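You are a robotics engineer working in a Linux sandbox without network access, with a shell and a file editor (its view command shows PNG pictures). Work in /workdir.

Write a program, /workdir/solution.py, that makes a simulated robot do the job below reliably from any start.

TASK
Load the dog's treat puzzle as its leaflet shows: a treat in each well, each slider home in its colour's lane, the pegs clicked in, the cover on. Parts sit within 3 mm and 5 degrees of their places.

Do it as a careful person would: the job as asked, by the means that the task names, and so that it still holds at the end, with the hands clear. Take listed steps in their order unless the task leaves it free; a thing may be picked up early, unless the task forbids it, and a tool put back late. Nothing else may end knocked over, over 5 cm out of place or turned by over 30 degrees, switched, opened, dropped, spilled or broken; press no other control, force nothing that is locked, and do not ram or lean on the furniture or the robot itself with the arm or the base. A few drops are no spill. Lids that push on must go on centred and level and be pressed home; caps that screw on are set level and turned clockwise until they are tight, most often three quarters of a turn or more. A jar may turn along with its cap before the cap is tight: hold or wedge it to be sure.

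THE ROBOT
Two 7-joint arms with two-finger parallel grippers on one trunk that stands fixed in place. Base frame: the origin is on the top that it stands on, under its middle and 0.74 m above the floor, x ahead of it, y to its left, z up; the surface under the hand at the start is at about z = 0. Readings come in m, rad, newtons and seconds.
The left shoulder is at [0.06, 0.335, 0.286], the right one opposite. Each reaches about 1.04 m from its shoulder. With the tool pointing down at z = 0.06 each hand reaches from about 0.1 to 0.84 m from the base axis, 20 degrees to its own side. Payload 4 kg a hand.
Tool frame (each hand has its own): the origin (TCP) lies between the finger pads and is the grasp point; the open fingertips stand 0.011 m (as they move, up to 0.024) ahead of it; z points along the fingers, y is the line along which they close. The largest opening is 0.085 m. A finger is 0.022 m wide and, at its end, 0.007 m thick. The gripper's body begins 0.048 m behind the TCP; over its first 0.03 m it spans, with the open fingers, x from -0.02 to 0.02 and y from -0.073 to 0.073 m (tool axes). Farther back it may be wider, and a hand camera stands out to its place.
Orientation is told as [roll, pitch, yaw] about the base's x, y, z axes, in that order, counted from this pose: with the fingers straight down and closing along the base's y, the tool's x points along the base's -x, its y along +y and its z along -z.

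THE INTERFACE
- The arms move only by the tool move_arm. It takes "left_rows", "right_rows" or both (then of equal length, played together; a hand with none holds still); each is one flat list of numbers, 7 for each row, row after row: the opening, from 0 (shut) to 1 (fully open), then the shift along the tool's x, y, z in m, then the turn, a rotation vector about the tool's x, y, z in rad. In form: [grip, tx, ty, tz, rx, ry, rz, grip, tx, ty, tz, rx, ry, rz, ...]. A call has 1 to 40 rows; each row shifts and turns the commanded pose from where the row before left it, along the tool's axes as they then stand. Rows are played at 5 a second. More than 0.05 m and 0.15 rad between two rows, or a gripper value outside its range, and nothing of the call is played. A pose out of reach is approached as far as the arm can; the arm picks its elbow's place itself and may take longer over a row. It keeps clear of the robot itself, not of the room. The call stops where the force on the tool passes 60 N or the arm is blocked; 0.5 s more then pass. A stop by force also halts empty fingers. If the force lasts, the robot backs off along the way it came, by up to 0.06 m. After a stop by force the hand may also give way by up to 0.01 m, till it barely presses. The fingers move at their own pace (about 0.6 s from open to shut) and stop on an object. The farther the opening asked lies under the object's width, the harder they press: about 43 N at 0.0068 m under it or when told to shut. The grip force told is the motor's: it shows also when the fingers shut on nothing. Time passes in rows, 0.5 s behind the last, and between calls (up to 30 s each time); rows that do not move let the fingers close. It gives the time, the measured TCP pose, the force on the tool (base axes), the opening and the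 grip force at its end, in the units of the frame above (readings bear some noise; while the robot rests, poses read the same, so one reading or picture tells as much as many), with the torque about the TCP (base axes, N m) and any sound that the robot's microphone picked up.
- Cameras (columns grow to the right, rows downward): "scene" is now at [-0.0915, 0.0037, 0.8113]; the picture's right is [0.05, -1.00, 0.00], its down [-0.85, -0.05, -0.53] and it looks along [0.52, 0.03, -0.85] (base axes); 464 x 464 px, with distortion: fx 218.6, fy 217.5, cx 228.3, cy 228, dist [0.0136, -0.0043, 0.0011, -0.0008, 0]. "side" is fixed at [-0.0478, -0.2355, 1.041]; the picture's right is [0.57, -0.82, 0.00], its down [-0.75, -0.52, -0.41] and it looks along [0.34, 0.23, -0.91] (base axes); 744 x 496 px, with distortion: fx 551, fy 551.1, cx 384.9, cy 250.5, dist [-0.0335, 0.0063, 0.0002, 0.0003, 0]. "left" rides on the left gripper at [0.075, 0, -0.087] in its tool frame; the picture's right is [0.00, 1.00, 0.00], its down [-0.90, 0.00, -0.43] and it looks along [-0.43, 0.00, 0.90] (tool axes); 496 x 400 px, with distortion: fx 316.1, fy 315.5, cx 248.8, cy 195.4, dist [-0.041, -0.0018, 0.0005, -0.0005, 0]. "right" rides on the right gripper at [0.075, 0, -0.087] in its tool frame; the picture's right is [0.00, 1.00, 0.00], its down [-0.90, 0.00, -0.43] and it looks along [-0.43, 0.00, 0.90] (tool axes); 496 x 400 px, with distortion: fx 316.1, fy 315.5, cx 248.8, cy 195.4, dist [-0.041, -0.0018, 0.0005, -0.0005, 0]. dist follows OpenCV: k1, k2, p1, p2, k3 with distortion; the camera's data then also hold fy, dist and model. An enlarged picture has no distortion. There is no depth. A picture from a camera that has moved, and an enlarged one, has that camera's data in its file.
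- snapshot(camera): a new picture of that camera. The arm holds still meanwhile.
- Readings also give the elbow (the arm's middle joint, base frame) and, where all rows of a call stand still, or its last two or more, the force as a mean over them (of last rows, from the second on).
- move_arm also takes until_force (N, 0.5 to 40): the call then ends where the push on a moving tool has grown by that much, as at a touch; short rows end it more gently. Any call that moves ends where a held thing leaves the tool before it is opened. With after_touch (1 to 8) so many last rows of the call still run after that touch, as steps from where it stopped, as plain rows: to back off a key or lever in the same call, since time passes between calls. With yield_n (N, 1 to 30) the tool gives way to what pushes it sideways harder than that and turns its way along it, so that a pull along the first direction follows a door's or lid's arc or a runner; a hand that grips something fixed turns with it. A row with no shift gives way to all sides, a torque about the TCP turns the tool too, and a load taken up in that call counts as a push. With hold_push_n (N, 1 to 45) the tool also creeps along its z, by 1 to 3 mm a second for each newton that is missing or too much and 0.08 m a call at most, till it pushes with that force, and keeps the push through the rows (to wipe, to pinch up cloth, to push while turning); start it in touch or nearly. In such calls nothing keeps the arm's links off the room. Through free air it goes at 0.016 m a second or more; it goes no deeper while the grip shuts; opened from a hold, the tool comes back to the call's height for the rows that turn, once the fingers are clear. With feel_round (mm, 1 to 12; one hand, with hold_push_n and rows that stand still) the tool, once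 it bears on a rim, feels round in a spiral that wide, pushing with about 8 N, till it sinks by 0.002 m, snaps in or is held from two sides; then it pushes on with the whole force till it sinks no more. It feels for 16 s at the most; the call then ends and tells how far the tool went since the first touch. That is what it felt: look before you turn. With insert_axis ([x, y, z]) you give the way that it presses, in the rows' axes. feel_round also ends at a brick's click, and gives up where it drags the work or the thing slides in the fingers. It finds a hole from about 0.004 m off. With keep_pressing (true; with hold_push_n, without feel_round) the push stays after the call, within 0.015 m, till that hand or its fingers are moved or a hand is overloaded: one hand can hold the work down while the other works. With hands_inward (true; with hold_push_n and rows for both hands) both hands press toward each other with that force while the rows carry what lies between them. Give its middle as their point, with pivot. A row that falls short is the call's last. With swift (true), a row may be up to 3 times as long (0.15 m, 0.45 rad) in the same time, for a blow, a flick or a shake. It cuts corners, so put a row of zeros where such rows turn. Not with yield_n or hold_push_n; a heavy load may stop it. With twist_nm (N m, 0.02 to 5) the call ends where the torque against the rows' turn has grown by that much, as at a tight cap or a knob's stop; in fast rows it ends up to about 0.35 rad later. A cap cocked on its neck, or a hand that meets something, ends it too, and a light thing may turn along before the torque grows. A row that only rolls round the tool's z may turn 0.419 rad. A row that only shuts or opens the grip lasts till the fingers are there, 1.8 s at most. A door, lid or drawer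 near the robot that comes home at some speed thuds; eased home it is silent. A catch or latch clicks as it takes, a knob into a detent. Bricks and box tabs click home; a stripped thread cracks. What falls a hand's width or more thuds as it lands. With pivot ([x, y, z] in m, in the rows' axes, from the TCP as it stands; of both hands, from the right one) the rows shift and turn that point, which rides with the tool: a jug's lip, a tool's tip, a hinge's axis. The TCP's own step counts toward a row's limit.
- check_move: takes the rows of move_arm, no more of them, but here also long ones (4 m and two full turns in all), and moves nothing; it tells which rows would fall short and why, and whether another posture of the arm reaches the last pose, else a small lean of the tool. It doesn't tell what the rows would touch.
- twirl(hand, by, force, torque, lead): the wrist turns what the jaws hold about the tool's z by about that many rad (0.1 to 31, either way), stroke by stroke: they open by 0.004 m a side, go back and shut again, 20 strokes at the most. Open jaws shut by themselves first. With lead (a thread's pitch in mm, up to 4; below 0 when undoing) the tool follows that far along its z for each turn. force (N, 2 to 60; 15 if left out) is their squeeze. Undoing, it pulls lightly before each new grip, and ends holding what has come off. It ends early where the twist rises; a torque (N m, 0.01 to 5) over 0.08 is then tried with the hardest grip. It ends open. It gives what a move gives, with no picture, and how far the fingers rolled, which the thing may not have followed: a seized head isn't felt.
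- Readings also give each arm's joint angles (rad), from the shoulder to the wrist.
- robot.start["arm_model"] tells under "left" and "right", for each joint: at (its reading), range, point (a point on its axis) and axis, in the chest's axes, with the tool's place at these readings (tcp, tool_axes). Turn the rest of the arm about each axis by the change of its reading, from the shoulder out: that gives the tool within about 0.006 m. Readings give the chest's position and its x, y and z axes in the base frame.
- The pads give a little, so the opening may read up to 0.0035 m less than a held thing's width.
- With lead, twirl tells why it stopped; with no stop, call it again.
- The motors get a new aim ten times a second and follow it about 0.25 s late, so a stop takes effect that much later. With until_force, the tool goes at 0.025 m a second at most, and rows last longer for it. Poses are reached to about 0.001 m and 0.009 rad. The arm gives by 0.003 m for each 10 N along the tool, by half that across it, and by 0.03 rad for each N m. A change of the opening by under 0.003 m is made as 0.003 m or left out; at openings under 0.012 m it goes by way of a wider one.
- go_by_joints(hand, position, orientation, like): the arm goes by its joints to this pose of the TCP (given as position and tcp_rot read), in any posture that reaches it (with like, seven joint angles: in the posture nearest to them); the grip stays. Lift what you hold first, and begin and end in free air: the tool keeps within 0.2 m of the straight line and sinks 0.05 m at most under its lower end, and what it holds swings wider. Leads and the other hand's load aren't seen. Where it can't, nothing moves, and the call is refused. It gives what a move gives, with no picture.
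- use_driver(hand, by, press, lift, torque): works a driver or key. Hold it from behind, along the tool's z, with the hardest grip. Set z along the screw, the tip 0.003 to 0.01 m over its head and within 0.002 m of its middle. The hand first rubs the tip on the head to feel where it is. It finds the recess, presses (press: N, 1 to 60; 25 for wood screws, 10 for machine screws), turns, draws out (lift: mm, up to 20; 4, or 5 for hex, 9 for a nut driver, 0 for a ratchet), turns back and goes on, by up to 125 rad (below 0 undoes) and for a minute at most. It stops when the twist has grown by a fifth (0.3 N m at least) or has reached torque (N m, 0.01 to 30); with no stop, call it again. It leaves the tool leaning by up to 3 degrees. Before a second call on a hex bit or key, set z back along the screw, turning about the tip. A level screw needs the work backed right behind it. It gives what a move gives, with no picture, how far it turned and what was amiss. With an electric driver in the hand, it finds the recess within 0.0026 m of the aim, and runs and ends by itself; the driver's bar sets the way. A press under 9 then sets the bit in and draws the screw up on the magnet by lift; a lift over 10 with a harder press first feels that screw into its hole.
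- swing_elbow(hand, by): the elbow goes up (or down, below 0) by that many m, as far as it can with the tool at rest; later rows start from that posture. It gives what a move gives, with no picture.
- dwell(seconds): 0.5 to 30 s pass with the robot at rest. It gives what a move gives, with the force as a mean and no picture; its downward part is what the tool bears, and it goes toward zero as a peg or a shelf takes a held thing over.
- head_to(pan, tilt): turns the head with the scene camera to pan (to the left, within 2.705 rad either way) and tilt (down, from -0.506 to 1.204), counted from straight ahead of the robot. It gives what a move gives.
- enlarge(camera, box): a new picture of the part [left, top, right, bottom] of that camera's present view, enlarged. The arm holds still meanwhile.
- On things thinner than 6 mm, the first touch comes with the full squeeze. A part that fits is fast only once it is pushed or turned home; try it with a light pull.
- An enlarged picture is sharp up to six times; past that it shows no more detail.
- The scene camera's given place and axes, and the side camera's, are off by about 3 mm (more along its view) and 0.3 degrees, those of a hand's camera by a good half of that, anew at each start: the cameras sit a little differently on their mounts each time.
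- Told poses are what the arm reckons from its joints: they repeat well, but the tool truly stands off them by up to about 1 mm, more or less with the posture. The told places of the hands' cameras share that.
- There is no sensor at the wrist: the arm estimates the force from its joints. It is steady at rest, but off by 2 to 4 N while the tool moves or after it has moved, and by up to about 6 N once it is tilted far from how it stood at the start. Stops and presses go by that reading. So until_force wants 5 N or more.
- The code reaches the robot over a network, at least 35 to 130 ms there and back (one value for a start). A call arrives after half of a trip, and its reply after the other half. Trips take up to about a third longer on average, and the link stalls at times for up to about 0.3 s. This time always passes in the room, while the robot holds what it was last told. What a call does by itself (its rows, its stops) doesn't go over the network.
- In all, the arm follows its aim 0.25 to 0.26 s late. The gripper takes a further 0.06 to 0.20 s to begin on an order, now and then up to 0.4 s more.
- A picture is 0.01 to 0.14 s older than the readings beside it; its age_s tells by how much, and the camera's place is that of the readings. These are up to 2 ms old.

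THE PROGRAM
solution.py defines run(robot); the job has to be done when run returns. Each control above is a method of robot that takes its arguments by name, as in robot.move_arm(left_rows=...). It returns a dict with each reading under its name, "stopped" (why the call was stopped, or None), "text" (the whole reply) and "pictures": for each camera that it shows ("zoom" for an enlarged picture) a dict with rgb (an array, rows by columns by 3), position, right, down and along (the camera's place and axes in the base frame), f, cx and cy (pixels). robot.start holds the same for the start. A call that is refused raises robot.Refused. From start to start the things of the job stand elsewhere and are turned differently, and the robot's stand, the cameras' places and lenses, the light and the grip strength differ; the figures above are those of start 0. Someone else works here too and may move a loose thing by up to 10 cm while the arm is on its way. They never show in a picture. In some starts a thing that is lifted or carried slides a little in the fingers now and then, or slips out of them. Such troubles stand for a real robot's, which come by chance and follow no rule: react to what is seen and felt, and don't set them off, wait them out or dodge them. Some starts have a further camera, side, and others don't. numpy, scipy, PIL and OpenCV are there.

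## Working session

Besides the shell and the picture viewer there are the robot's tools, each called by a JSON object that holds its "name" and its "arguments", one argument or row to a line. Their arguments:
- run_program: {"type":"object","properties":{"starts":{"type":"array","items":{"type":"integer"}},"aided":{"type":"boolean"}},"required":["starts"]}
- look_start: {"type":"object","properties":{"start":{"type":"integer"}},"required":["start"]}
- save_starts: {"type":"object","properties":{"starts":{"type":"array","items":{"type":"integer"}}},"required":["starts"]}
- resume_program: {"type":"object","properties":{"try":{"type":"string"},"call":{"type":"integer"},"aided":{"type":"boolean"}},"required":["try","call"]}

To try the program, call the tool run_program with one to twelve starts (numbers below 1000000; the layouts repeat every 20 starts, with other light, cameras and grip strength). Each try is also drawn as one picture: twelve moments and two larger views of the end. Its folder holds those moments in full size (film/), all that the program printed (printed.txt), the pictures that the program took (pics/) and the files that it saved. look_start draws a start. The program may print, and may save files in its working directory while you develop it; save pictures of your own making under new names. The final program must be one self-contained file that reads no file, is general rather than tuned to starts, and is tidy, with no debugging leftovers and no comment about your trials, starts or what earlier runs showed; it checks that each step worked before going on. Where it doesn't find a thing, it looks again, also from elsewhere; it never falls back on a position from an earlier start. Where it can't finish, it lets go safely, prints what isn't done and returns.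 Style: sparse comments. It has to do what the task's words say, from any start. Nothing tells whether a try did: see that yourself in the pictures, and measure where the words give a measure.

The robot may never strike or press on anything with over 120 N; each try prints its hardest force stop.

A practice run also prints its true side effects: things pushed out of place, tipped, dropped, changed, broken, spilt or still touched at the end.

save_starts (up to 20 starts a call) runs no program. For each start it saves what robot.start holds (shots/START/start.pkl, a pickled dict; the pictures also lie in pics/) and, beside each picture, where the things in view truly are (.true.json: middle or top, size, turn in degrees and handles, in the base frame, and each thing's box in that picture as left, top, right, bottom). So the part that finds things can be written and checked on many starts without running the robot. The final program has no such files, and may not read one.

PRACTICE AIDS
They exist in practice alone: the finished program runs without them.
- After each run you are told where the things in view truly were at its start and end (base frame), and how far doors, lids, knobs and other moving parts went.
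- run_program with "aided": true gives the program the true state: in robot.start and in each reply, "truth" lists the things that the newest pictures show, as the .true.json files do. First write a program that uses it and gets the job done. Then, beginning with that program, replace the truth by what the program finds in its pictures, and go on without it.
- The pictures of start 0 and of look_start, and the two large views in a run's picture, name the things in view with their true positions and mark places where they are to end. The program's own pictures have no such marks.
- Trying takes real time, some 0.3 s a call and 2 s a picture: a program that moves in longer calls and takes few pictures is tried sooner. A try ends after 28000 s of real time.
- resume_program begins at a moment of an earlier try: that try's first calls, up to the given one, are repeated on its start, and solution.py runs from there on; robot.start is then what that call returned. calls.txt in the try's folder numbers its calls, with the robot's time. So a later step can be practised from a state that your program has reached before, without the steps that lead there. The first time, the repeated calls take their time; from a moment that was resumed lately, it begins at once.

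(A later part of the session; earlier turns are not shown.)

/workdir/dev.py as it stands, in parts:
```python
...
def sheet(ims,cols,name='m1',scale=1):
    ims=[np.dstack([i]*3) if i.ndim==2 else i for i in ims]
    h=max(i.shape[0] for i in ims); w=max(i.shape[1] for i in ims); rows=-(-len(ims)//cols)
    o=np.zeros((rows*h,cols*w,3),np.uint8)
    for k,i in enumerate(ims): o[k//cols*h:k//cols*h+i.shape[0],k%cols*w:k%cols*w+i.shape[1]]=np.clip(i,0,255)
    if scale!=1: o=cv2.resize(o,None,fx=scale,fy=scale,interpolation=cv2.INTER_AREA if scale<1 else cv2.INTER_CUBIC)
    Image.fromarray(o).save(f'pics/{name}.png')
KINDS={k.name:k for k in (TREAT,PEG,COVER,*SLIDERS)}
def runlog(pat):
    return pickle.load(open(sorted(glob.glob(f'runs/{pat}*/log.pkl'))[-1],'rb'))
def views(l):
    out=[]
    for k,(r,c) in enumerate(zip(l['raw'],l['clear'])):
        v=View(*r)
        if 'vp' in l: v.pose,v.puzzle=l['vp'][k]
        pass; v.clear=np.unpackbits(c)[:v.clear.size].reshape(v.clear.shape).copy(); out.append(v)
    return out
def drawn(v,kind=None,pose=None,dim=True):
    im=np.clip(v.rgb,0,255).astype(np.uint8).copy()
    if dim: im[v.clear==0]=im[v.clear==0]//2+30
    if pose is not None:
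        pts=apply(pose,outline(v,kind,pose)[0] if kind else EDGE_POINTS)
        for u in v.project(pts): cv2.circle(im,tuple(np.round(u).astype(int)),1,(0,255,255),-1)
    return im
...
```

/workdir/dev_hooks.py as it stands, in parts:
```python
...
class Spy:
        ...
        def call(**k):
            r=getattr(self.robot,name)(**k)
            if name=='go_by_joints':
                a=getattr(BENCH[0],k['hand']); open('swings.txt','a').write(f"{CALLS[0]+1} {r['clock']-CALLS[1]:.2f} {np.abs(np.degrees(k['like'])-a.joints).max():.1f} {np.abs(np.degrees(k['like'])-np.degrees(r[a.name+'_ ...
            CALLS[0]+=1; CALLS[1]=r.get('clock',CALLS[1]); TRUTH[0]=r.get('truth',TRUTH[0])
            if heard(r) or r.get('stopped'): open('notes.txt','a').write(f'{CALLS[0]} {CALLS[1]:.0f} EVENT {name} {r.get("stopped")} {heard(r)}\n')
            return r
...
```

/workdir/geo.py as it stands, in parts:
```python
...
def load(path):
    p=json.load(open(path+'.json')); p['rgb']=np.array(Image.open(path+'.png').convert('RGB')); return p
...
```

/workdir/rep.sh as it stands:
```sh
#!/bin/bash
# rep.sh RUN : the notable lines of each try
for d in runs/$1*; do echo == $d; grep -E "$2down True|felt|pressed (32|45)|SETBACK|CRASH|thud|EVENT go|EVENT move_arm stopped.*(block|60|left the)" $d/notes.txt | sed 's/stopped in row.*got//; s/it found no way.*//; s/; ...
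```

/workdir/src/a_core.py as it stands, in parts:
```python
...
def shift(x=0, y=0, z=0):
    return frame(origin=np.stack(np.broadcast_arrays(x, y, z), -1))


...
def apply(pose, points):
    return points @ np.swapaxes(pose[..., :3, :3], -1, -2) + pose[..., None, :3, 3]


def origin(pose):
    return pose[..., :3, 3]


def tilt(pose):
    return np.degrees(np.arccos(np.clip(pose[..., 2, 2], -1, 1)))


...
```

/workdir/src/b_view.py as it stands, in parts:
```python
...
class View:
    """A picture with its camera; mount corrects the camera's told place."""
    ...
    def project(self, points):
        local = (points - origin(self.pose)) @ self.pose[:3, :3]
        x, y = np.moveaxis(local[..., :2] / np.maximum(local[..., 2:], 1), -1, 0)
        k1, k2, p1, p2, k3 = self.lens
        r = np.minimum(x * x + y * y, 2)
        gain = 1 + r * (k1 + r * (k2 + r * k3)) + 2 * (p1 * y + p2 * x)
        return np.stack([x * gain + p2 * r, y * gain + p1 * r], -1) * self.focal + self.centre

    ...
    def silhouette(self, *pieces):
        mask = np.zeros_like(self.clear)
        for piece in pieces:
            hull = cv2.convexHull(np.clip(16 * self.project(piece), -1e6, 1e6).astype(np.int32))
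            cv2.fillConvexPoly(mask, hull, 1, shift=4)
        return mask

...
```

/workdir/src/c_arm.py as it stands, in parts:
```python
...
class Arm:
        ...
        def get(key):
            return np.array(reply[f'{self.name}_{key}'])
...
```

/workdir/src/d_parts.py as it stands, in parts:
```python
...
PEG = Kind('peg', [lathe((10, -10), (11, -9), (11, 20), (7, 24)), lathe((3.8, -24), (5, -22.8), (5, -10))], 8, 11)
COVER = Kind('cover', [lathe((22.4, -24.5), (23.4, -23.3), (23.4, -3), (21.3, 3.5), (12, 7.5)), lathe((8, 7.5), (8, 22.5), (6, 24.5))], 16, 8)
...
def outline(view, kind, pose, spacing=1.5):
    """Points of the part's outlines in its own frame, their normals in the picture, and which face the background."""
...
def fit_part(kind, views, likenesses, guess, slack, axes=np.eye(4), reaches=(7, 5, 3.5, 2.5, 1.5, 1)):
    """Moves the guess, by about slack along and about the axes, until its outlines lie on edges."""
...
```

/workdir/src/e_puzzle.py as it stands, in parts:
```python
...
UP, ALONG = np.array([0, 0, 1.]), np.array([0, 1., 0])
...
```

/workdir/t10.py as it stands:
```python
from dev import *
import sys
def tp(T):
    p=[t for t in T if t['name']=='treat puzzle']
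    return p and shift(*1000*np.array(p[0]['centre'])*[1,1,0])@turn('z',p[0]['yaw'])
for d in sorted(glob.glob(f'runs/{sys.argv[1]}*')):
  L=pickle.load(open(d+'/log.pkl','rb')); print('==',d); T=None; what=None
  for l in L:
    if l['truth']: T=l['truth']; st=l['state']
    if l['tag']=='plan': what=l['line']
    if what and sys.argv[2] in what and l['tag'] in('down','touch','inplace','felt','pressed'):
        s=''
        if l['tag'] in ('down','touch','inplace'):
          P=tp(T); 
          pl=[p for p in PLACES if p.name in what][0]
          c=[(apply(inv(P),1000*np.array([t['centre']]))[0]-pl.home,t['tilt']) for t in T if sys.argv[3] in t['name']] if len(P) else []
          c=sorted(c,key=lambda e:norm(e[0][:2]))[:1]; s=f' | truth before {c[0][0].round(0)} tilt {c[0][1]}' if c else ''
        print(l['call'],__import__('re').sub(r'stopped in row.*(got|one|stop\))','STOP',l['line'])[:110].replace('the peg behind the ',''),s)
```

```bash
cd /workdir && export OMP_NUM_THREADS=1; sed -n '/^674 /,/^685 /p' runs/016_start43/notes.txt | cut -c1-150 | grep -v puzzle; cat > t11.py <<'E'
from dev import *
import sys
NAME={'treat':'dog treat','peg':'peg','cover':'cover'}
def holds(pat):
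  for d in sorted(glob.glob(f'runs/{pat}*')):
    if not os.path.exists(d+'/log.pkl'): continue
    L=pickle.load(open(d+'/log.pkl','rb')); n=0
    for l in L:
      if l['tag']=='gripped': n=0
      if l['tag']=='hold' and l['raw'] and l['truth']:
        tool=l['raw'][0][2]; k=l['kind']
        c=[t for t in l['truth'] if NAME.get(k,k) in t['name']]
        c=min(c,key=lambda t:norm(1000*np.array(t['centre'])-origin(tool)),default=None)
        if n==0: first=l['state']['hold'][2]
        if c: yield d,l,n,tool,first,1000*np.array(c['centre']),c
        n+=1
if __name__=='__main__':
  for d,l,n,tool,first,c,t in holds(sys.argv[1]):
    true=apply(inv(tool),c[None])[0]-origin(first); est=origin(inv(tool)@l['pose'])-origin(first)
    if norm(true[[0,2]])>2.5 or norm(true-est)>2.5: print(d[5:],l['call'],n,l['kind'],'true',true.round(1),'est',est.round(1),'tilt',t['tilt'],round(float(tilt(l['pose']))),'nominal',round(float(tilt(tool@first))),'g',(-tool[2,:3]).round(1),l['line'][-4:])
E
python3 t11.py "01[256]"
```

```text
674 1380 EVENT move_arm stopped in row 7 (right hand): the force on the tool changed by as much as was asked; the commanded pose now lies on the row's
674 1380 touch stopped in row 7 (right hand): the force on the tool changed by as much as was asked; the commanded pose now lies on the row's line, as
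675 1382 pressed 20 None [0.53 2.19 4.82] [-4.2 -2.7 20.2] 
676 1385 pressed 32 None [0.63 2.89 4.32] [-5.  -4.5 31.7] 
677 1388 pressed 45 None [1.03 3.59 4.02] [-7.3 -6.  44.9] 
678 1389 EVENT move_arm None heard: snap
012_start42 229 2 red slider true [ 0.7 -1.1  0.3] est [-1.5  0.1  0.1] tilt 0 0 nominal 0 g [-0.  0.  1.] 0.91
012_start42 297 1 blue slider true [ 1.3 -1.1 -0.8] est [-1.9  0.  -0. ] tilt 0 0 nominal 0 g [ 0.2 -0.   1. ] 0.86
012_start42 300 2 blue slider true [ 1.2 -0.2 -1.1] est [-2.2  0.4  0. ] tilt 0 0 nominal 0 g [ 0.2 -0.   1. ] 0.87
012_start47 311 1 red slider true [0.6 0.6 0.3] est [-2.5 -0.3  0.2] tilt 0 0 nominal 0 g [-0. -0.  1.] 0.91
012_start47 314 2 red slider true [ 0.5  0.5 -0.2] est [-2.2 -0.5  0.3] tilt 0 0 nominal 0 g [-0. -0.  1.] 0.93
012_start47 351 2 yellow slider true [-2.2 -0.2  1.2] est [-1.9  0.8  1.9] tilt 1 0 nominal 1 g [ 0.2 -0.   1. ] 1.02
012_start47 391 2 blue slider true [ 1.5  0.1 -0.3] est [-1.   0.8  0.2] tilt 0 0 nominal 0 g [-0.  0.  1.] 0.94
015_start40 503 0 peg true [ 1.9  0.4 -1.4] est [-0.5 -0.7  5.1] tilt 117 132 nominal 116 g [0.2 0.  1. ] 0.94
015_start42 308 1 blue slider true [ 1.  -0.6 -0.8] est [-2.4  0.2 -0. ] tilt 0 0 nominal 0 g [ 0.2 -0.   1. ] 0.85
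015_start42 311 2 blue slider true [ 1.  -0.6 -1. ] est [-2.7  0.2  0. ] tilt 1 0 nominal 0 g [0.2 0.  1. ] 0.86
015_start42 316 3 blue slider true [ 1.9 -0.3 -2.2] est [-2.9  0.9  3.4] tilt 13 20 nominal 0 g [0.2 0.  1. ] 0.94
015_start42 323 4 blue slider true [ 2.  -0.6 -2. ] est [-5.3  0.6  3.4] tilt 0 1 nominal 20 g [ 0.5 -0.   0.8] 0.81
015_start47 139 1 treat true [ 0.7 -0.2  0.9] est [-1.6  0.6  2.7] tilt 12 0 nominal 12 g [-0.2 -0.   1. ] 0.98
015_start47 142 2 treat true [ 1.  -0.5  0.7] est [-1.4  0.3  2.7] tilt 12 0 nominal 12 g [-0.2 -0.   1. ] 0.99
015_start47 256 1 red slider true [ 1.1  0.3 -0.5] est [-1.7 -1.2  0. ] tilt 1 0 nominal 0 g [-0.  0.  1.] 0.89
015_start47 259 2 red slider true [ 1.3  0.4 -1.3] est [-2.2 -1.   0.1] tilt 0 0 nominal 0 g [ 0. -0.  1.] 0.93
015_start47 266 3 red slider true [ 1.6  0.1 -0.9] est [-1.8 -0.4  0.2] tilt 1 0 nominal 0 g [-0.  0.  1.] 0.92
016_start41 118 1 treat true [ 1.5 -1.2  1. ] est [3.1 1.2 0. ] tilt 0 0 nominal 0 g [ 0. -0.  1.] 0.96
016_start41 264 0 yellow slider true [-2.5  0.3  1.5] est [-0.3  0.3  0.1] tilt 14 14 nominal 14 g [0.4 0.2 0.9] 0.99
016_start41 267 1 yellow slider true [-2.3  0.5  1.3] est [-0.4  0.5  0.2] tilt 0 0 nominal 0 g [0.4 0.  0.9] 0.90
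016_start41 353 1 blue slider true [2.8 0.2 2.7] est [0.8 1.5 3.5] tilt 0 2 nominal 0 g [ 0.2 -0.   1. ] 1.00
016_start41 356 2 blue slider true [2.3 0.  2.4] est [0.5 1.6 3.4] tilt 2 0 nominal 2 g [0.2 0.  1. ] 1.02
016_start41 361 3 blue slider true [2.  0.5 2.7] est [0.5 1.1 3.5] tilt 3 0 nominal 2 g [0.2 0.  1. ] 0.98
016_start41 366 4 blue slider true [ 2.5 -0.1  2.3] est [0.1 1.  3.5] tilt 3 0 nominal 2 g [0.2 0.  1. ] 0.99
016_start41 373 5 blue slider true [2.4 0.  2.6] est [0.5 0.9 3.5] tilt 3 0 nominal 2 g [ 0.2 -0.   1. ] 0.98
016_start41 430 0 peg true [-0.4 -0.9  1.3] est [0.6 1.3 0.1] tilt 90 90 nominal 90 g [-0.7  0.   0.7] 0.92
016_start41 435 1 peg true [-1.   0.7  2.4] est [-0.3  1.   0.1] tilt 3 0 nominal 0 g [0.7 0.  0.7] 0.57
016_start41 438 2 peg true [-0.9  0.5  2.6] est [-1.   0.6  0.1] tilt 3 0 nominal 0 g [ 0.7 -0.   0.7] 0.47
016_start41 490 0 peg true [-2.5 -1.   0.4] est [0.2 0.1 0. ] tilt 90 90 nominal 90 g [-0.   0.3  1. ] 0.91
016_start41 559 0 peg true [-0.2 -0.9  1.1] est [0.5 1.7 0.1] tilt 88 90 nominal 90 g [-0.7 -0.   0.7] 0.89
016_start41 563 1 peg true [-0.3  0.2  1.9] est [-4.1  1.3  7.5] tilt 3 1 nominal 0 g [ 0.7 -0.   0.7] 0.75
016_start41 566 2 peg true [-0.   0.   1.3] est [-4.6  1.4  7.5] tilt 2 0 nominal 1 g [0.7 0.  0.8] 0.71
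016_start41 573 3 peg true [0.  0.7 1.6] est [-4.   1.2  7.5] tilt 2 0 nominal 1 g [0.7 0.  0.8] 0.70
016_start41 580 4 peg true [0.2 0.9 1.5] est [-3.7  1.5  7.5] tilt 2 0 nominal 1 g [0.7 0.  0.8] 0.73
016_start41 587 5 peg true [-0.5 -0.   1.2] est [-3.9  1.5  7.4] tilt 2 0 nominal 2 g [0.6 0.  0.8] 0.72
016_start41 734 0 peg true [-0.7 -1.1  0.2] est [-0.3  2.1  0. ] tilt 90 90 nominal 90 g [-0.8  0.   0.6] 0.92
016_start41 738 1 peg true [-1.4  0.7  2.2] est [-2.2  2.   2.5] tilt 5 5 nominal 0 g [ 0.6 -0.   0.8] 0.93
016_start41 741 2 peg true [-1.9 -0.   2. ] est [-2.4  2.3  2.4] tilt 0 0 nominal 5 g [0.5 0.  0.9] 0.88
016_start41 748 3 peg true [-1.5 -0.4  2.7] est [-2.3  2.   2.4] tilt 0 0 nominal 5 g [0.5 0.  0.9] 0.92
016_start41 780 1 cover true [ 1.6 -0.1  5.7] est [ 1.1 -0.5  3.6] tilt 1 6 nominal 0 g [-0. -0.  1.] 0.87
016_start41 783 2 cover true [1.6 0.1 5.3] est [ 0.9 -0.4  3.5] tilt 7 0 nominal 6 g [-0.1 -0.   1. ] 0.85
016_start42 243 3 red slider true [ 1.7 -0.8 -1. ] est [-1.2 -0.5  0.2] tilt 1 0 nominal 0 g [0. 0. 1.] 0.93
016_start42 319 1 blue slider true [ 1.  -1.  -1.1] est [-2.8 -0.6 -0. ] tilt 1 0 nominal 0 g [ 0.2 -0.   1. ] 0.87
016_start42 322 2 blue slider true [ 0.8 -0.5 -1.1] est [-3.2 -0.4  0. ] tilt 1 0 nominal 0 g [0.2 0.  1. ] 0.87
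016_start42 532 1 cover true [ 0.9 -0.9 -0.1] est [-5.4  1.7  0. ] tilt 1 0 nominal 0 g [-0.  0.  1.] 0.70
016_start42 535 2 cover true [ 1.1  0.3 -0.3] est [-6.3  2.4  0. ] tilt 0 0 nominal 0 g [-0. -0.  1.] 0.79
016_start42 541 3 cover true [ 1.7 -0.6  0.6] est [-5.6  1.9  0.1] tilt 2 1 nominal 1 g [-0.  0.  1.] 0.74
016_start42 547 4 cover true [ 0.8 -1.2 -0.2] est [-5.8  2.   0.1] tilt 2 0 nominal 0 g [ 0. -0.  1.] 0.67
016_start42 552 5 cover true [ 1.9 -0.5 -0.4] est [-6.2  1.8  6.6] tilt 3 4 nominal 0 g [ 0. -0.  1.] 0.91
016_start43 524 2 blue slider true [ 1.8  0.3 -0.6] est [-0.7  0.6  0.1] tilt 1 0 nominal 0 g [ 0. -0.  1.] 0.97
016_start43 528 3 blue slider true [ 1.3 -0.  -1. ] est [-1.1  0.3  0.2] tilt 1 0 nominal 0 g [0. 0. 1.] 0.94
016_start43 581 0 peg true [ 2.4 -0.6  2.2] est [1.2 0.6 0. ] tilt 90 90 nominal 90 g [-0.7 -0.   0.7] 0.84
016_start43 595 3 peg true [ 1.5 -0.9  1.1] est [-0.2  0.8  2.5] tilt 1 1 nominal 1 g [ 0.7 -0.   0.7] 0.81
016_start43 624 0 peg true [-2.8  0.1  0.6] est [-0.7  0.2  0. ] tilt 96 97 nominal 97 g [0.3 0.3 0.9] 0.82
016_start43 650 1 peg true [-0.4  1.2  1.3] est [2.3 0.4 0. ] tilt 0 0 nominal 0 g [ 0.7 -0.   0.7] 0.56
016_start43 653 2 peg true [0.3 0.7 0.7] est [-1.   0.3  2.8] tilt 0 2 nominal 0 g [ 0.7 -0.   0.7] 0.78
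016_start44 203 0 treat true [ 1.4 -0.2  2.6] est [ 0.9 -0.5  4.9] tilt 32 42 nominal 32 g [ 0.3 -0.   0.9] 0.92
016_start44 206 1 treat true [ 2.1 -0.2  3. ] est [ 0.8 -0.   2.1] tilt 10 4 nominal 10 g [-0.4 -0.   0.9] 1.00
016_start44 209 2 treat true [ 1.2 -0.5  3.5] est [0.5 0.  2.1] tilt 6 0 nominal 6 g [-0.3 -0.   0.9] 0.97
016_start44 361 1 peg true [-1.9 -0.4  2.7] est [-2.6  1.9  2.9] tilt 4 4 nominal 0 g [ 0.6 -0.   0.8] 0.88
016_start44 364 2 peg true [-2.8  0.1  2.5] est [-2.7  2.1  2.9] tilt 0 0 nominal 4 g [ 0.5 -0.   0.8] 0.79
```

```bash
cd /workdir && export OMP_NUM_THREADS=1; python3 - <<'E'
from t11 import *
want={('42',532),('42',319),('41',435),('41',563),('43',650),('41',780)}
ims=[]
for d,l,n,tool,first,c,t in holds('016'):
    if (d[-2:],l['call']) in want:
        v=views(l)[0]; k=KINDS[l['kind']]; print(d,l['call'])
        im=np.clip(255*(v.rgb/255)**0.6,0,255).astype(np.uint8).copy()
        for pose,col in ((l['pose'],(0,255,255)),(tool@first,(255,255,0))):
            for u in v.project(apply(pose,outline(v,k,pose,2.5)[0])): cv2.circle(im,tuple(np.round(u).astype(int)),1,col,-1)
        ims.append(im[:,70:-70])
sheet(ims,3,scale=1)
E
```

```text
runs/016_start41 435
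runs/016_start41 563
runs/016_start41 780
runs/016_start42 319
runs/016_start42 532
runs/016_start43 650
```

View /workdir/pics/m1.png

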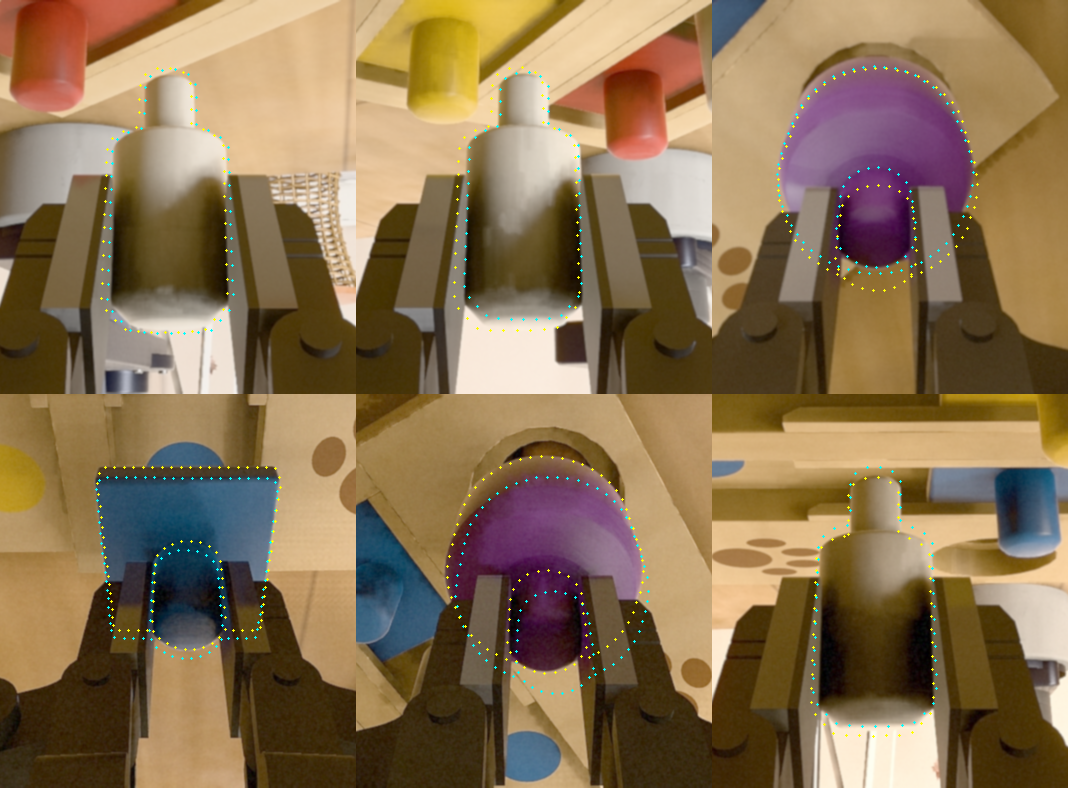

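```bash
cd /workdir && export OMP_NUM_THREADS=1; sed -n '/^565 /,/^610 /p' runs/016_start42/notes.txt | cut -c1-150; sed -n '/^795 /,$p' runs/016_start41/notes.txt | cut -c1-150; python3 - <<'E'
from dev import *
ims=[]
L=runlog('016_start42')
for l in L:
    if l['call']==573 and l['tag']=='inplace':
        print([t for t in l['truth'] if 'cover' in t['name']]); ims+=[drawn(v,COVER,l['pose']) for v in views(l)]
L=runlog('016_start41')
for l in L:
    if l['call']==800 and l['tag']=='puzzle': ims+=[drawn(v,None,l['pose']) for v in views(l)]
L=runlog('016_start44')
for l in L:
    if l['call']==453 and l['tag']=='pregrasp':
        v=views(l)[0]; ims+=[drawn(v,PEG,l['pose'])]
        core=v.silhouette(*(apply(l['pose'],p) for p in PEG.pieces))>0
        print(v.clear[core].mean(),np.percentile(v.saturation[core],[10,50,90]),np.percentile(v.redness[core],[10,50,90]))
sheet(ims,2,scale=0.85)
E
```

```text
565 959 pressed 45 None [0.47 0.12 2.82] [-7.3 -2.6 45.2] 
570 964 puzzle [-1.13 -0.28  0.06] 0.76
573 966 puzzle [0.96 0.67 0.06] 0.77
573 966 inplace the cover on [ 0.76 -0.56  3.28] 22.91 0.00
573 966 inspect cover [ 358.77 -246.75   53.85] 23.27 0.80
573 966 SETBACK the cover does not sit right
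584 990 survey [ 315.6  -150.12    0.  ]
596 1016 survey [ 315.42 -149.91    0.  ]
608 1039 survey [ 315.44 -150.07    0.  ]
608 1039 SETBACK no cover is found
620 1063 survey [ 315.63 -150.27    0.  ]
632 1088 survey [ 315.7  -150.01    0.  ]
644 1112 survey [ 315.6  -150.24    0.  ]
644 1112 SETBACK no cover is found
656 1135 survey [ 315.46 -149.98    0.  ]
668 1161 survey [ 315.71 -149.92    0.  ]
680 1184 survey [ 315.57 -150.21    0.  ]
680 1184 SETBACK no cover is found
692 1206 survey [ 315.52 -149.84    0.  ]
704 1233 survey [ 315.82 -150.02    0.  ]
716 1256 survey [ 315.65 -149.96    0.  ]
716 1256 SETBACK no cover is found
795 1534 pressed 45 None [ 0.74  0.06 -0.08] [ -7.6 -11.9  43.6] 
800 1542 puzzle [0. 0. 0.] 0.00
800 1542 SETBACK the puzzle is not where it was
813 1564 survey [299.94 -47.43   0.  ]
825 1590 survey [300.19 -47.43   0.  ]
837 1615 survey [300.12 -47.35   0.  ]
837 1615 SETBACK no cover is found
[{'name': 'round cover', 'centre': [0.359, -0.246, 0.054], 'size': [0.047, 0.047, 0.049], 'yaw': -52.0, 'tilt': 24, 'foot_top_z': [0.018, 0.09]}]
1.0 [0.22 0.52 0.94] [0.1  0.23 0.42]
```

View /workdir/pics/m1.png

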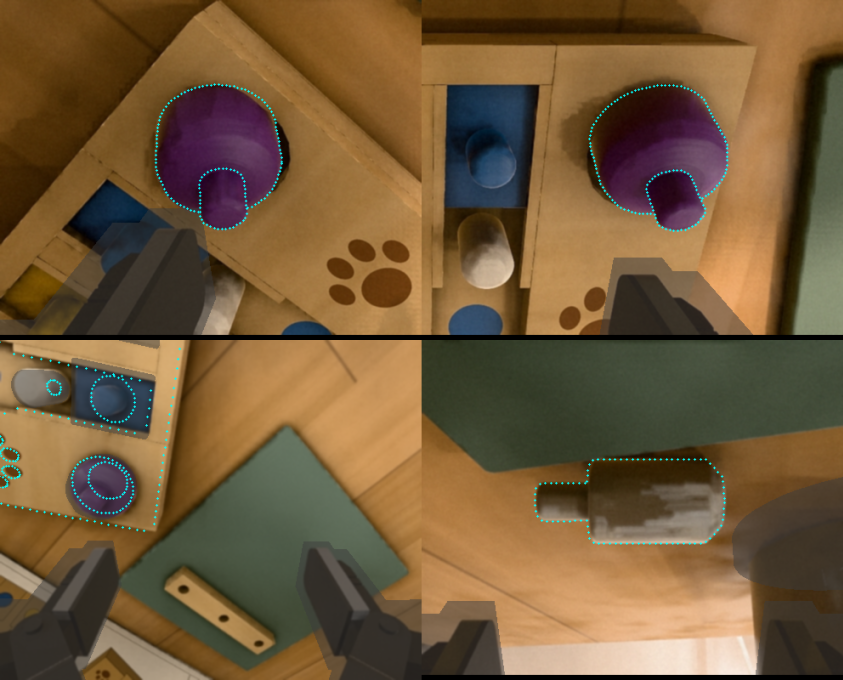

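```bash
cd /workdir && export OMP_NUM_THREADS=1
cat > t12.py <<'E'
from t11 import *
D=[]
for d,l,n,tool,first,c,t in holds('01[256]'):
    D.append(dict(d=d[5:],call=l['call'],n=n,kind=l['kind'],raw=l['raw'][0],vp=l['vp'][0],tool=tool,first=first,true=apply(inv(tool),c[None])[0]-origin(first),tilt=t['tilt']))
pickle.dump(D,open('holds.pkl','wb')); print(len(D))
import collections
for k in ('treat','slider','peg','cover'):
    for m in (0,1):
        a=np.array([e['true'] for e in D if k in e['kind'] and (e['n']>0)==m]); print(k,m,len(a),np.median(a,0),np.percentile(a,84,0)-np.median(a,0))
E
python3 t12.py
cat > t13.py <<'E'
from dev import *
import sys
D=pickle.load(open('holds.pkl','rb'))
def ev(kindname,starts,slack,pen,reaches=(3,2,1.2,.7),show=False,like=False):
    R=[]
    for e in D:
        if kindname not in e['kind']: continue
        if 'v' not in e: e['v']=View(*e['raw'])
        v=e['v']; k=KINDS[e['kind']]; tool=e['tool']; fits=[]
        for x,z in starts:
            g=tool@shift(x,0,z)@e['first']
            p,q=fit_part(k,[v],[None],g,np.array(slack),tool,reaches)
            est=origin(inv(tool)@p-e['first']); fits.append((q-pen*norm(est[[0,2]]),q,est,p))
        _,q,est,p=max(fits,key=lambda f:f[0]); err=est-e['true']
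        h=np.cross(tool[:3,1],UP); herr=(tool[:3,:3]@err)@h
        R.append((e['n'],herr,(tool[:3,:3]@err)[2],tilt(p)-e['tilt'],q,err[1]))
        if show and (abs(herr)>2.3 or abs(R[-1][2])>3 or q<0.45): print('  ',e['d'],e['call'],e['n'],'true',e['true'].round(1),'est',est.round(1),'tilt',e['tilt'],round(float(tilt(p))),round(q,2))
    R=np.array(R); r=R[R[:,0]>0]
    print(kindname,slack,pen,len(starts),'| h med %.1f sd %.2f max %.1f | v med %.1f sd %.2f max %.1f | tilt sd %.1f | q min %.2f med %.2f'%(np.median(r[:,1]),r[:,1].std(),np.abs(r[:,1]-np.median(r[:,1])).max(),np.median(r[:,2]),r[:,2].std(),np.abs(r[:,2]).max(),r[:,3].std(),R[:,4].min(),np.median(R[:,4])))
if __name__=='__main__':
  Z=[(0,0),(0,3),(0,6)]; G=[(0,0),(-2,2.5),(2,2.5),(0,5),(-4,5),(4,5)]
  for k in ('slider','cover','treat','peg'):
    sp=2*(k=='slider')
    for sl in ((.05,1,.05,.05,.05,sp),(.15,1,.5,.1,.3,sp),(.4,1,.4,.1,.3,sp),(.4,1,1,.1,1,sp)):
        ev(k,G if k=='peg' else Z,sl,0.02)
E
time python3 t13.py
```

```text
325
treat 0 39 [0.17 0.05 0.34] [0.7  0.5  0.63]
treat 1 72 [0.31 0.08 0.48] [0.7  0.47 0.55]
slider 0 27 [ 0.29  0.12 -0.12] [0.94 0.46 0.97]
slider 1 66 [ 0.69 -0.07 -0.05] [0.75 0.41 0.8 ]
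peg 0 44 [0.18 0.04 0.75] [0.6  0.49 0.68]
peg 1 60 [0.05 0.14 1.08] [0.78 0.53 0.93]
cover 0 5 [ 0.8  -0.   -0.07] [0.43 0.26 1.05]
cover 1 12 [ 1.01 -0.16  0.34] [0.66 0.43 2.26]
slider (0.05, 1, 0.05, 0.05, 0.05, 2) 0.02 3 | h med 0.7 sd 1.32 max 3.2 | v med -0.5 sd 1.05 max 3.8 | tilt sd 3.2 | q min 0.39 med 0.78
slider (0.15, 1, 0.5, 0.1, 0.3, 2) 0.02 3 | h med 0.7 sd 1.07 max 2.8 | v med -0.7 sd 0.73 max 1.9 | tilt sd 3.2 | q min 0.40 med 0.84
slider (0.4, 1, 0.4, 0.1, 0.3, 2) 0.02 3 | h med 0.6 sd 0.92 max 2.5 | v med -0.6 sd 0.48 max 2.0 | tilt sd 3.2 | q min 0.60 med 0.85
slider (0.4, 1, 1, 0.1, 1, 2) 0.02 3 | h med 0.6 sd 0.88 max 2.7 | v med -0.7 sd 0.49 max 1.9 | tilt sd 3.0 | q min 0.62 med 0.85
cover (0.05, 1, 0.05, 0.05, 0.05, 0) 0.02 3 | h med 0.9 sd 0.67 max 1.3 | v med -0.3 sd 2.63 max 5.7 | tilt sd 0.8 | q min 0.44 med 0.69
cover (0.15, 1, 0.5, 0.1, 0.3, 0) 0.02 3 | h med 0.8 sd 0.50 max 0.8 | v med -0.6 sd 0.94 max 3.6 | tilt sd 0.8 | q min 0.65 med 0.76
cover (0.4, 1, 0.4, 0.1, 0.3, 0) 0.02 3 | h med 0.6 sd 0.47 max 1.0 | v med -0.1 sd 0.77 max 1.5 | tilt sd 0.7 | q min 0.68 med 0.76
cover (0.4, 1, 1, 0.1, 1, 0) 0.02 3 | h med 0.5 sd 0.39 max 0.7 | v med -0.3 sd 0.41 max 0.7 | tilt sd 0.6 | q min 0.68 med 0.77
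treat (0.05, 1, 0.05, 0.05, 0.05, 0) 0.02 3 | h med 0.3 sd 0.81 max 2.7 | v med 0.3 sd 0.94 max 3.3 | tilt sd 29.5 | q min 0.27 med 0.68
treat (0.15, 1, 0.5, 0.1, 0.3, 0) 0.02 3 | h med 0.3 sd 0.77 max 2.7 | v med 0.5 sd 0.89 max 2.6 | tilt sd 29.5 | q min 0.30 med 0.78
treat (0.4, 1, 0.4, 0.1, 0.3, 0) 0.02 3 | h med 0.3 sd 0.76 max 2.5 | v med 0.4 sd 0.60 max 2.0 | tilt sd 29.5 | q min 0.33 med 0.79
treat (0.4, 1, 1, 0.1, 1, 0) 0.02 3 | h med 0.4 sd 0.64 max 1.8 | v med 0.1 sd 0.73 max 3.0 | tilt sd 29.4 | q min 0.55 med 0.79
peg (0.05, 1, 0.05, 0.05, 0.05, 0) 0.02 6 | h med 0.4 sd 1.55 max 4.1 | v med 0.2 sd 1.13 max 2.5 | tilt sd 1.6 | q min 0.31 med 0.63
peg (0.15, 1, 0.5, 0.1, 0.3, 0) 0.02 6 | h med 0.5 sd 1.20 max 2.4 | v med 0.0 sd 0.56 max 2.1 | tilt sd 1.6 | q min 0.56 med 0.73
peg (0.4, 1, 0.4, 0.1, 0.3, 0) 0.02 6 | h med 0.3 sd 1.27 max 5.0 | v med 0.0 sd 0.50 max 1.3 | tilt sd 1.6 | q min 0.57 med 0.74
peg (0.4, 1, 1, 0.1, 1, 0) 0.02 6 | h med 0.5 sd 1.47 max 5.6 | v med -0.1 sd 0.62 max 2.1 | tilt sd 1.2 | q min 0.60 med 0.74
real	0m44.646s
user	0m42.988s
sys	0m1.944s
```

```bash
cd /workdir && export OMP_NUM_THREADS=1; cat > t14.py <<'E'
from t13 import *
G=[(0,0),(-2,2.5),(2,2.5),(0,5),(-4,5),(4,5),(0,8)]
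for sl in ((.2,1,.4,.1,.5,0),(.2,1,.2,.1,.5,0),(.25,1,.6,.1,.6,0),(.25,1,.6,.1,.3,0)):
  for pen in (0.02,0.04):
    ev('peg',G,sl,pen)
for k in ('slider','cover','treat','peg'):
    ev(k,G,(.25,1,.6,.1,.6,2*(k=='slider')),0.03,show=True)
E
time python3 t14.py
```

```text
peg (0.2, 1, 0.4, 0.1, 0.5, 0) 0.02 7 | h med 0.4 sd 1.19 max 3.1 | v med 0.1 sd 0.52 max 1.4 | tilt sd 1.5 | q min 0.57 med 0.74
peg (0.2, 1, 0.4, 0.1, 0.5, 0) 0.04 7 | h med 0.2 sd 1.15 max 3.7 | v med 0.1 sd 0.54 max 1.4 | tilt sd 1.6 | q min 0.50 med 0.73
peg (0.2, 1, 0.2, 0.1, 0.5, 0) 0.02 7 | h med 0.3 sd 1.33 max 3.6 | v med 0.2 sd 0.71 max 1.9 | tilt sd 1.5 | q min 0.47 med 0.72
peg (0.2, 1, 0.2, 0.1, 0.5, 0) 0.04 7 | h med 0.0 sd 1.17 max 3.5 | v med 0.3 sd 0.67 max 1.9 | tilt sd 1.6 | q min 0.47 med 0.72
peg (0.25, 1, 0.6, 0.1, 0.6, 0) 0.02 7 | h med 0.4 sd 1.13 max 2.4 | v med 0.0 sd 0.55 max 1.5 | tilt sd 1.5 | q min 0.61 med 0.74
peg (0.25, 1, 0.6, 0.1, 0.6, 0) 0.04 7 | h med 0.1 sd 0.98 max 2.6 | v med 0.0 sd 0.47 max 1.4 | tilt sd 1.5 | q min 0.50 med 0.73
peg (0.25, 1, 0.6, 0.1, 0.3, 0) 0.02 7 | h med 0.4 sd 1.10 max 2.4 | v med 0.0 sd 0.54 max 1.5 | tilt sd 1.6 | q min 0.57 med 0.73
peg (0.25, 1, 0.6, 0.1, 0.3, 0) 0.04 7 | h med -0.0 sd 1.15 max 3.3 | v med 0.1 sd 0.51 max 1.4 | tilt sd 1.6 | q min 0.49 med 0.73
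   015_start42 323 4 true [ 2.  -0.6 -2. ] est [-0.3  0.1 -0.2] tilt 0 20 0.62
   016_start41 264 0 true [-2.5  0.3  1.5] est [-0.4  0.4  0.4] tilt 14 14 0.73
slider (0.25, 1, 0.6, 0.1, 0.6, 2) 0.03 7 | h med 0.6 sd 0.85 max 2.4 | v med -0.7 sd 0.56 max 1.5 | tilt sd 3.1 | q min 0.62 med 0.85
cover (0.25, 1, 0.6, 0.1, 0.6, 0) 0.03 7 | h med 0.3 sd 0.61 max 1.0 | v med -0.1 sd 0.72 max 1.6 | tilt sd 0.7 | q min 0.67 med 0.76
   016_start44 177 1 true [-1.9  0.  -0.1] est [-4.7  0.1  2.5] tilt 7 0 0.52
   016_start44 180 2 true [-2.4 -0.2  0.1] est [-0.1  0.8 -0.4] tilt 7 0 0.4
treat (0.25, 1, 0.6, 0.1, 0.6, 0) 0.03 7 | h med 0.3 sd 0.78 max 2.6 | v med 0.4 sd 0.66 max 2.5 | tilt sd 29.5 | q min 0.40 med 0.79
   015_start40 543 4 true [ 0.4 -0.5  0.3] est [-0.4 -0.4  3.1] tilt 1 1 0.63
   016_start41 490 0 true [-2.5 -1.   0.4] est [-0.   0.1  0.4] tilt 90 90 0.79
   016_start41 566 2 true [-0.   0.   1.3] est [-2.2  1.4  2.8] tilt 2 1 0.63
   016_start41 573 3 true [0.  0.7 1.6] est [-2.   1.2  3.3] tilt 2 1 0.64
   016_start41 587 5 true [-0.5 -0.   1.2] est [-2.   1.4  3.1] tilt 2 1 0.61
   016_start43 624 0 true [-2.8  0.1  0.6] est [-0.3  0.5 -0.6] tilt 96 97 0.7
   016_start43 664 4 true [-0.9  1.2  1. ] est [-1.7  0.8  3.7] tilt 4 2 0.75
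peg (0.25, 1, 0.6, 0.1, 0.6, 0) 0.03 7 | h med 0.3 sd 1.03 max 2.4 | v med 0.0 sd 0.54 max 1.5 | tilt sd 1.5 | q min 0.52 med 0.73
real	1m11.673s
user	1m10.068s
sys	0m1.873s
```

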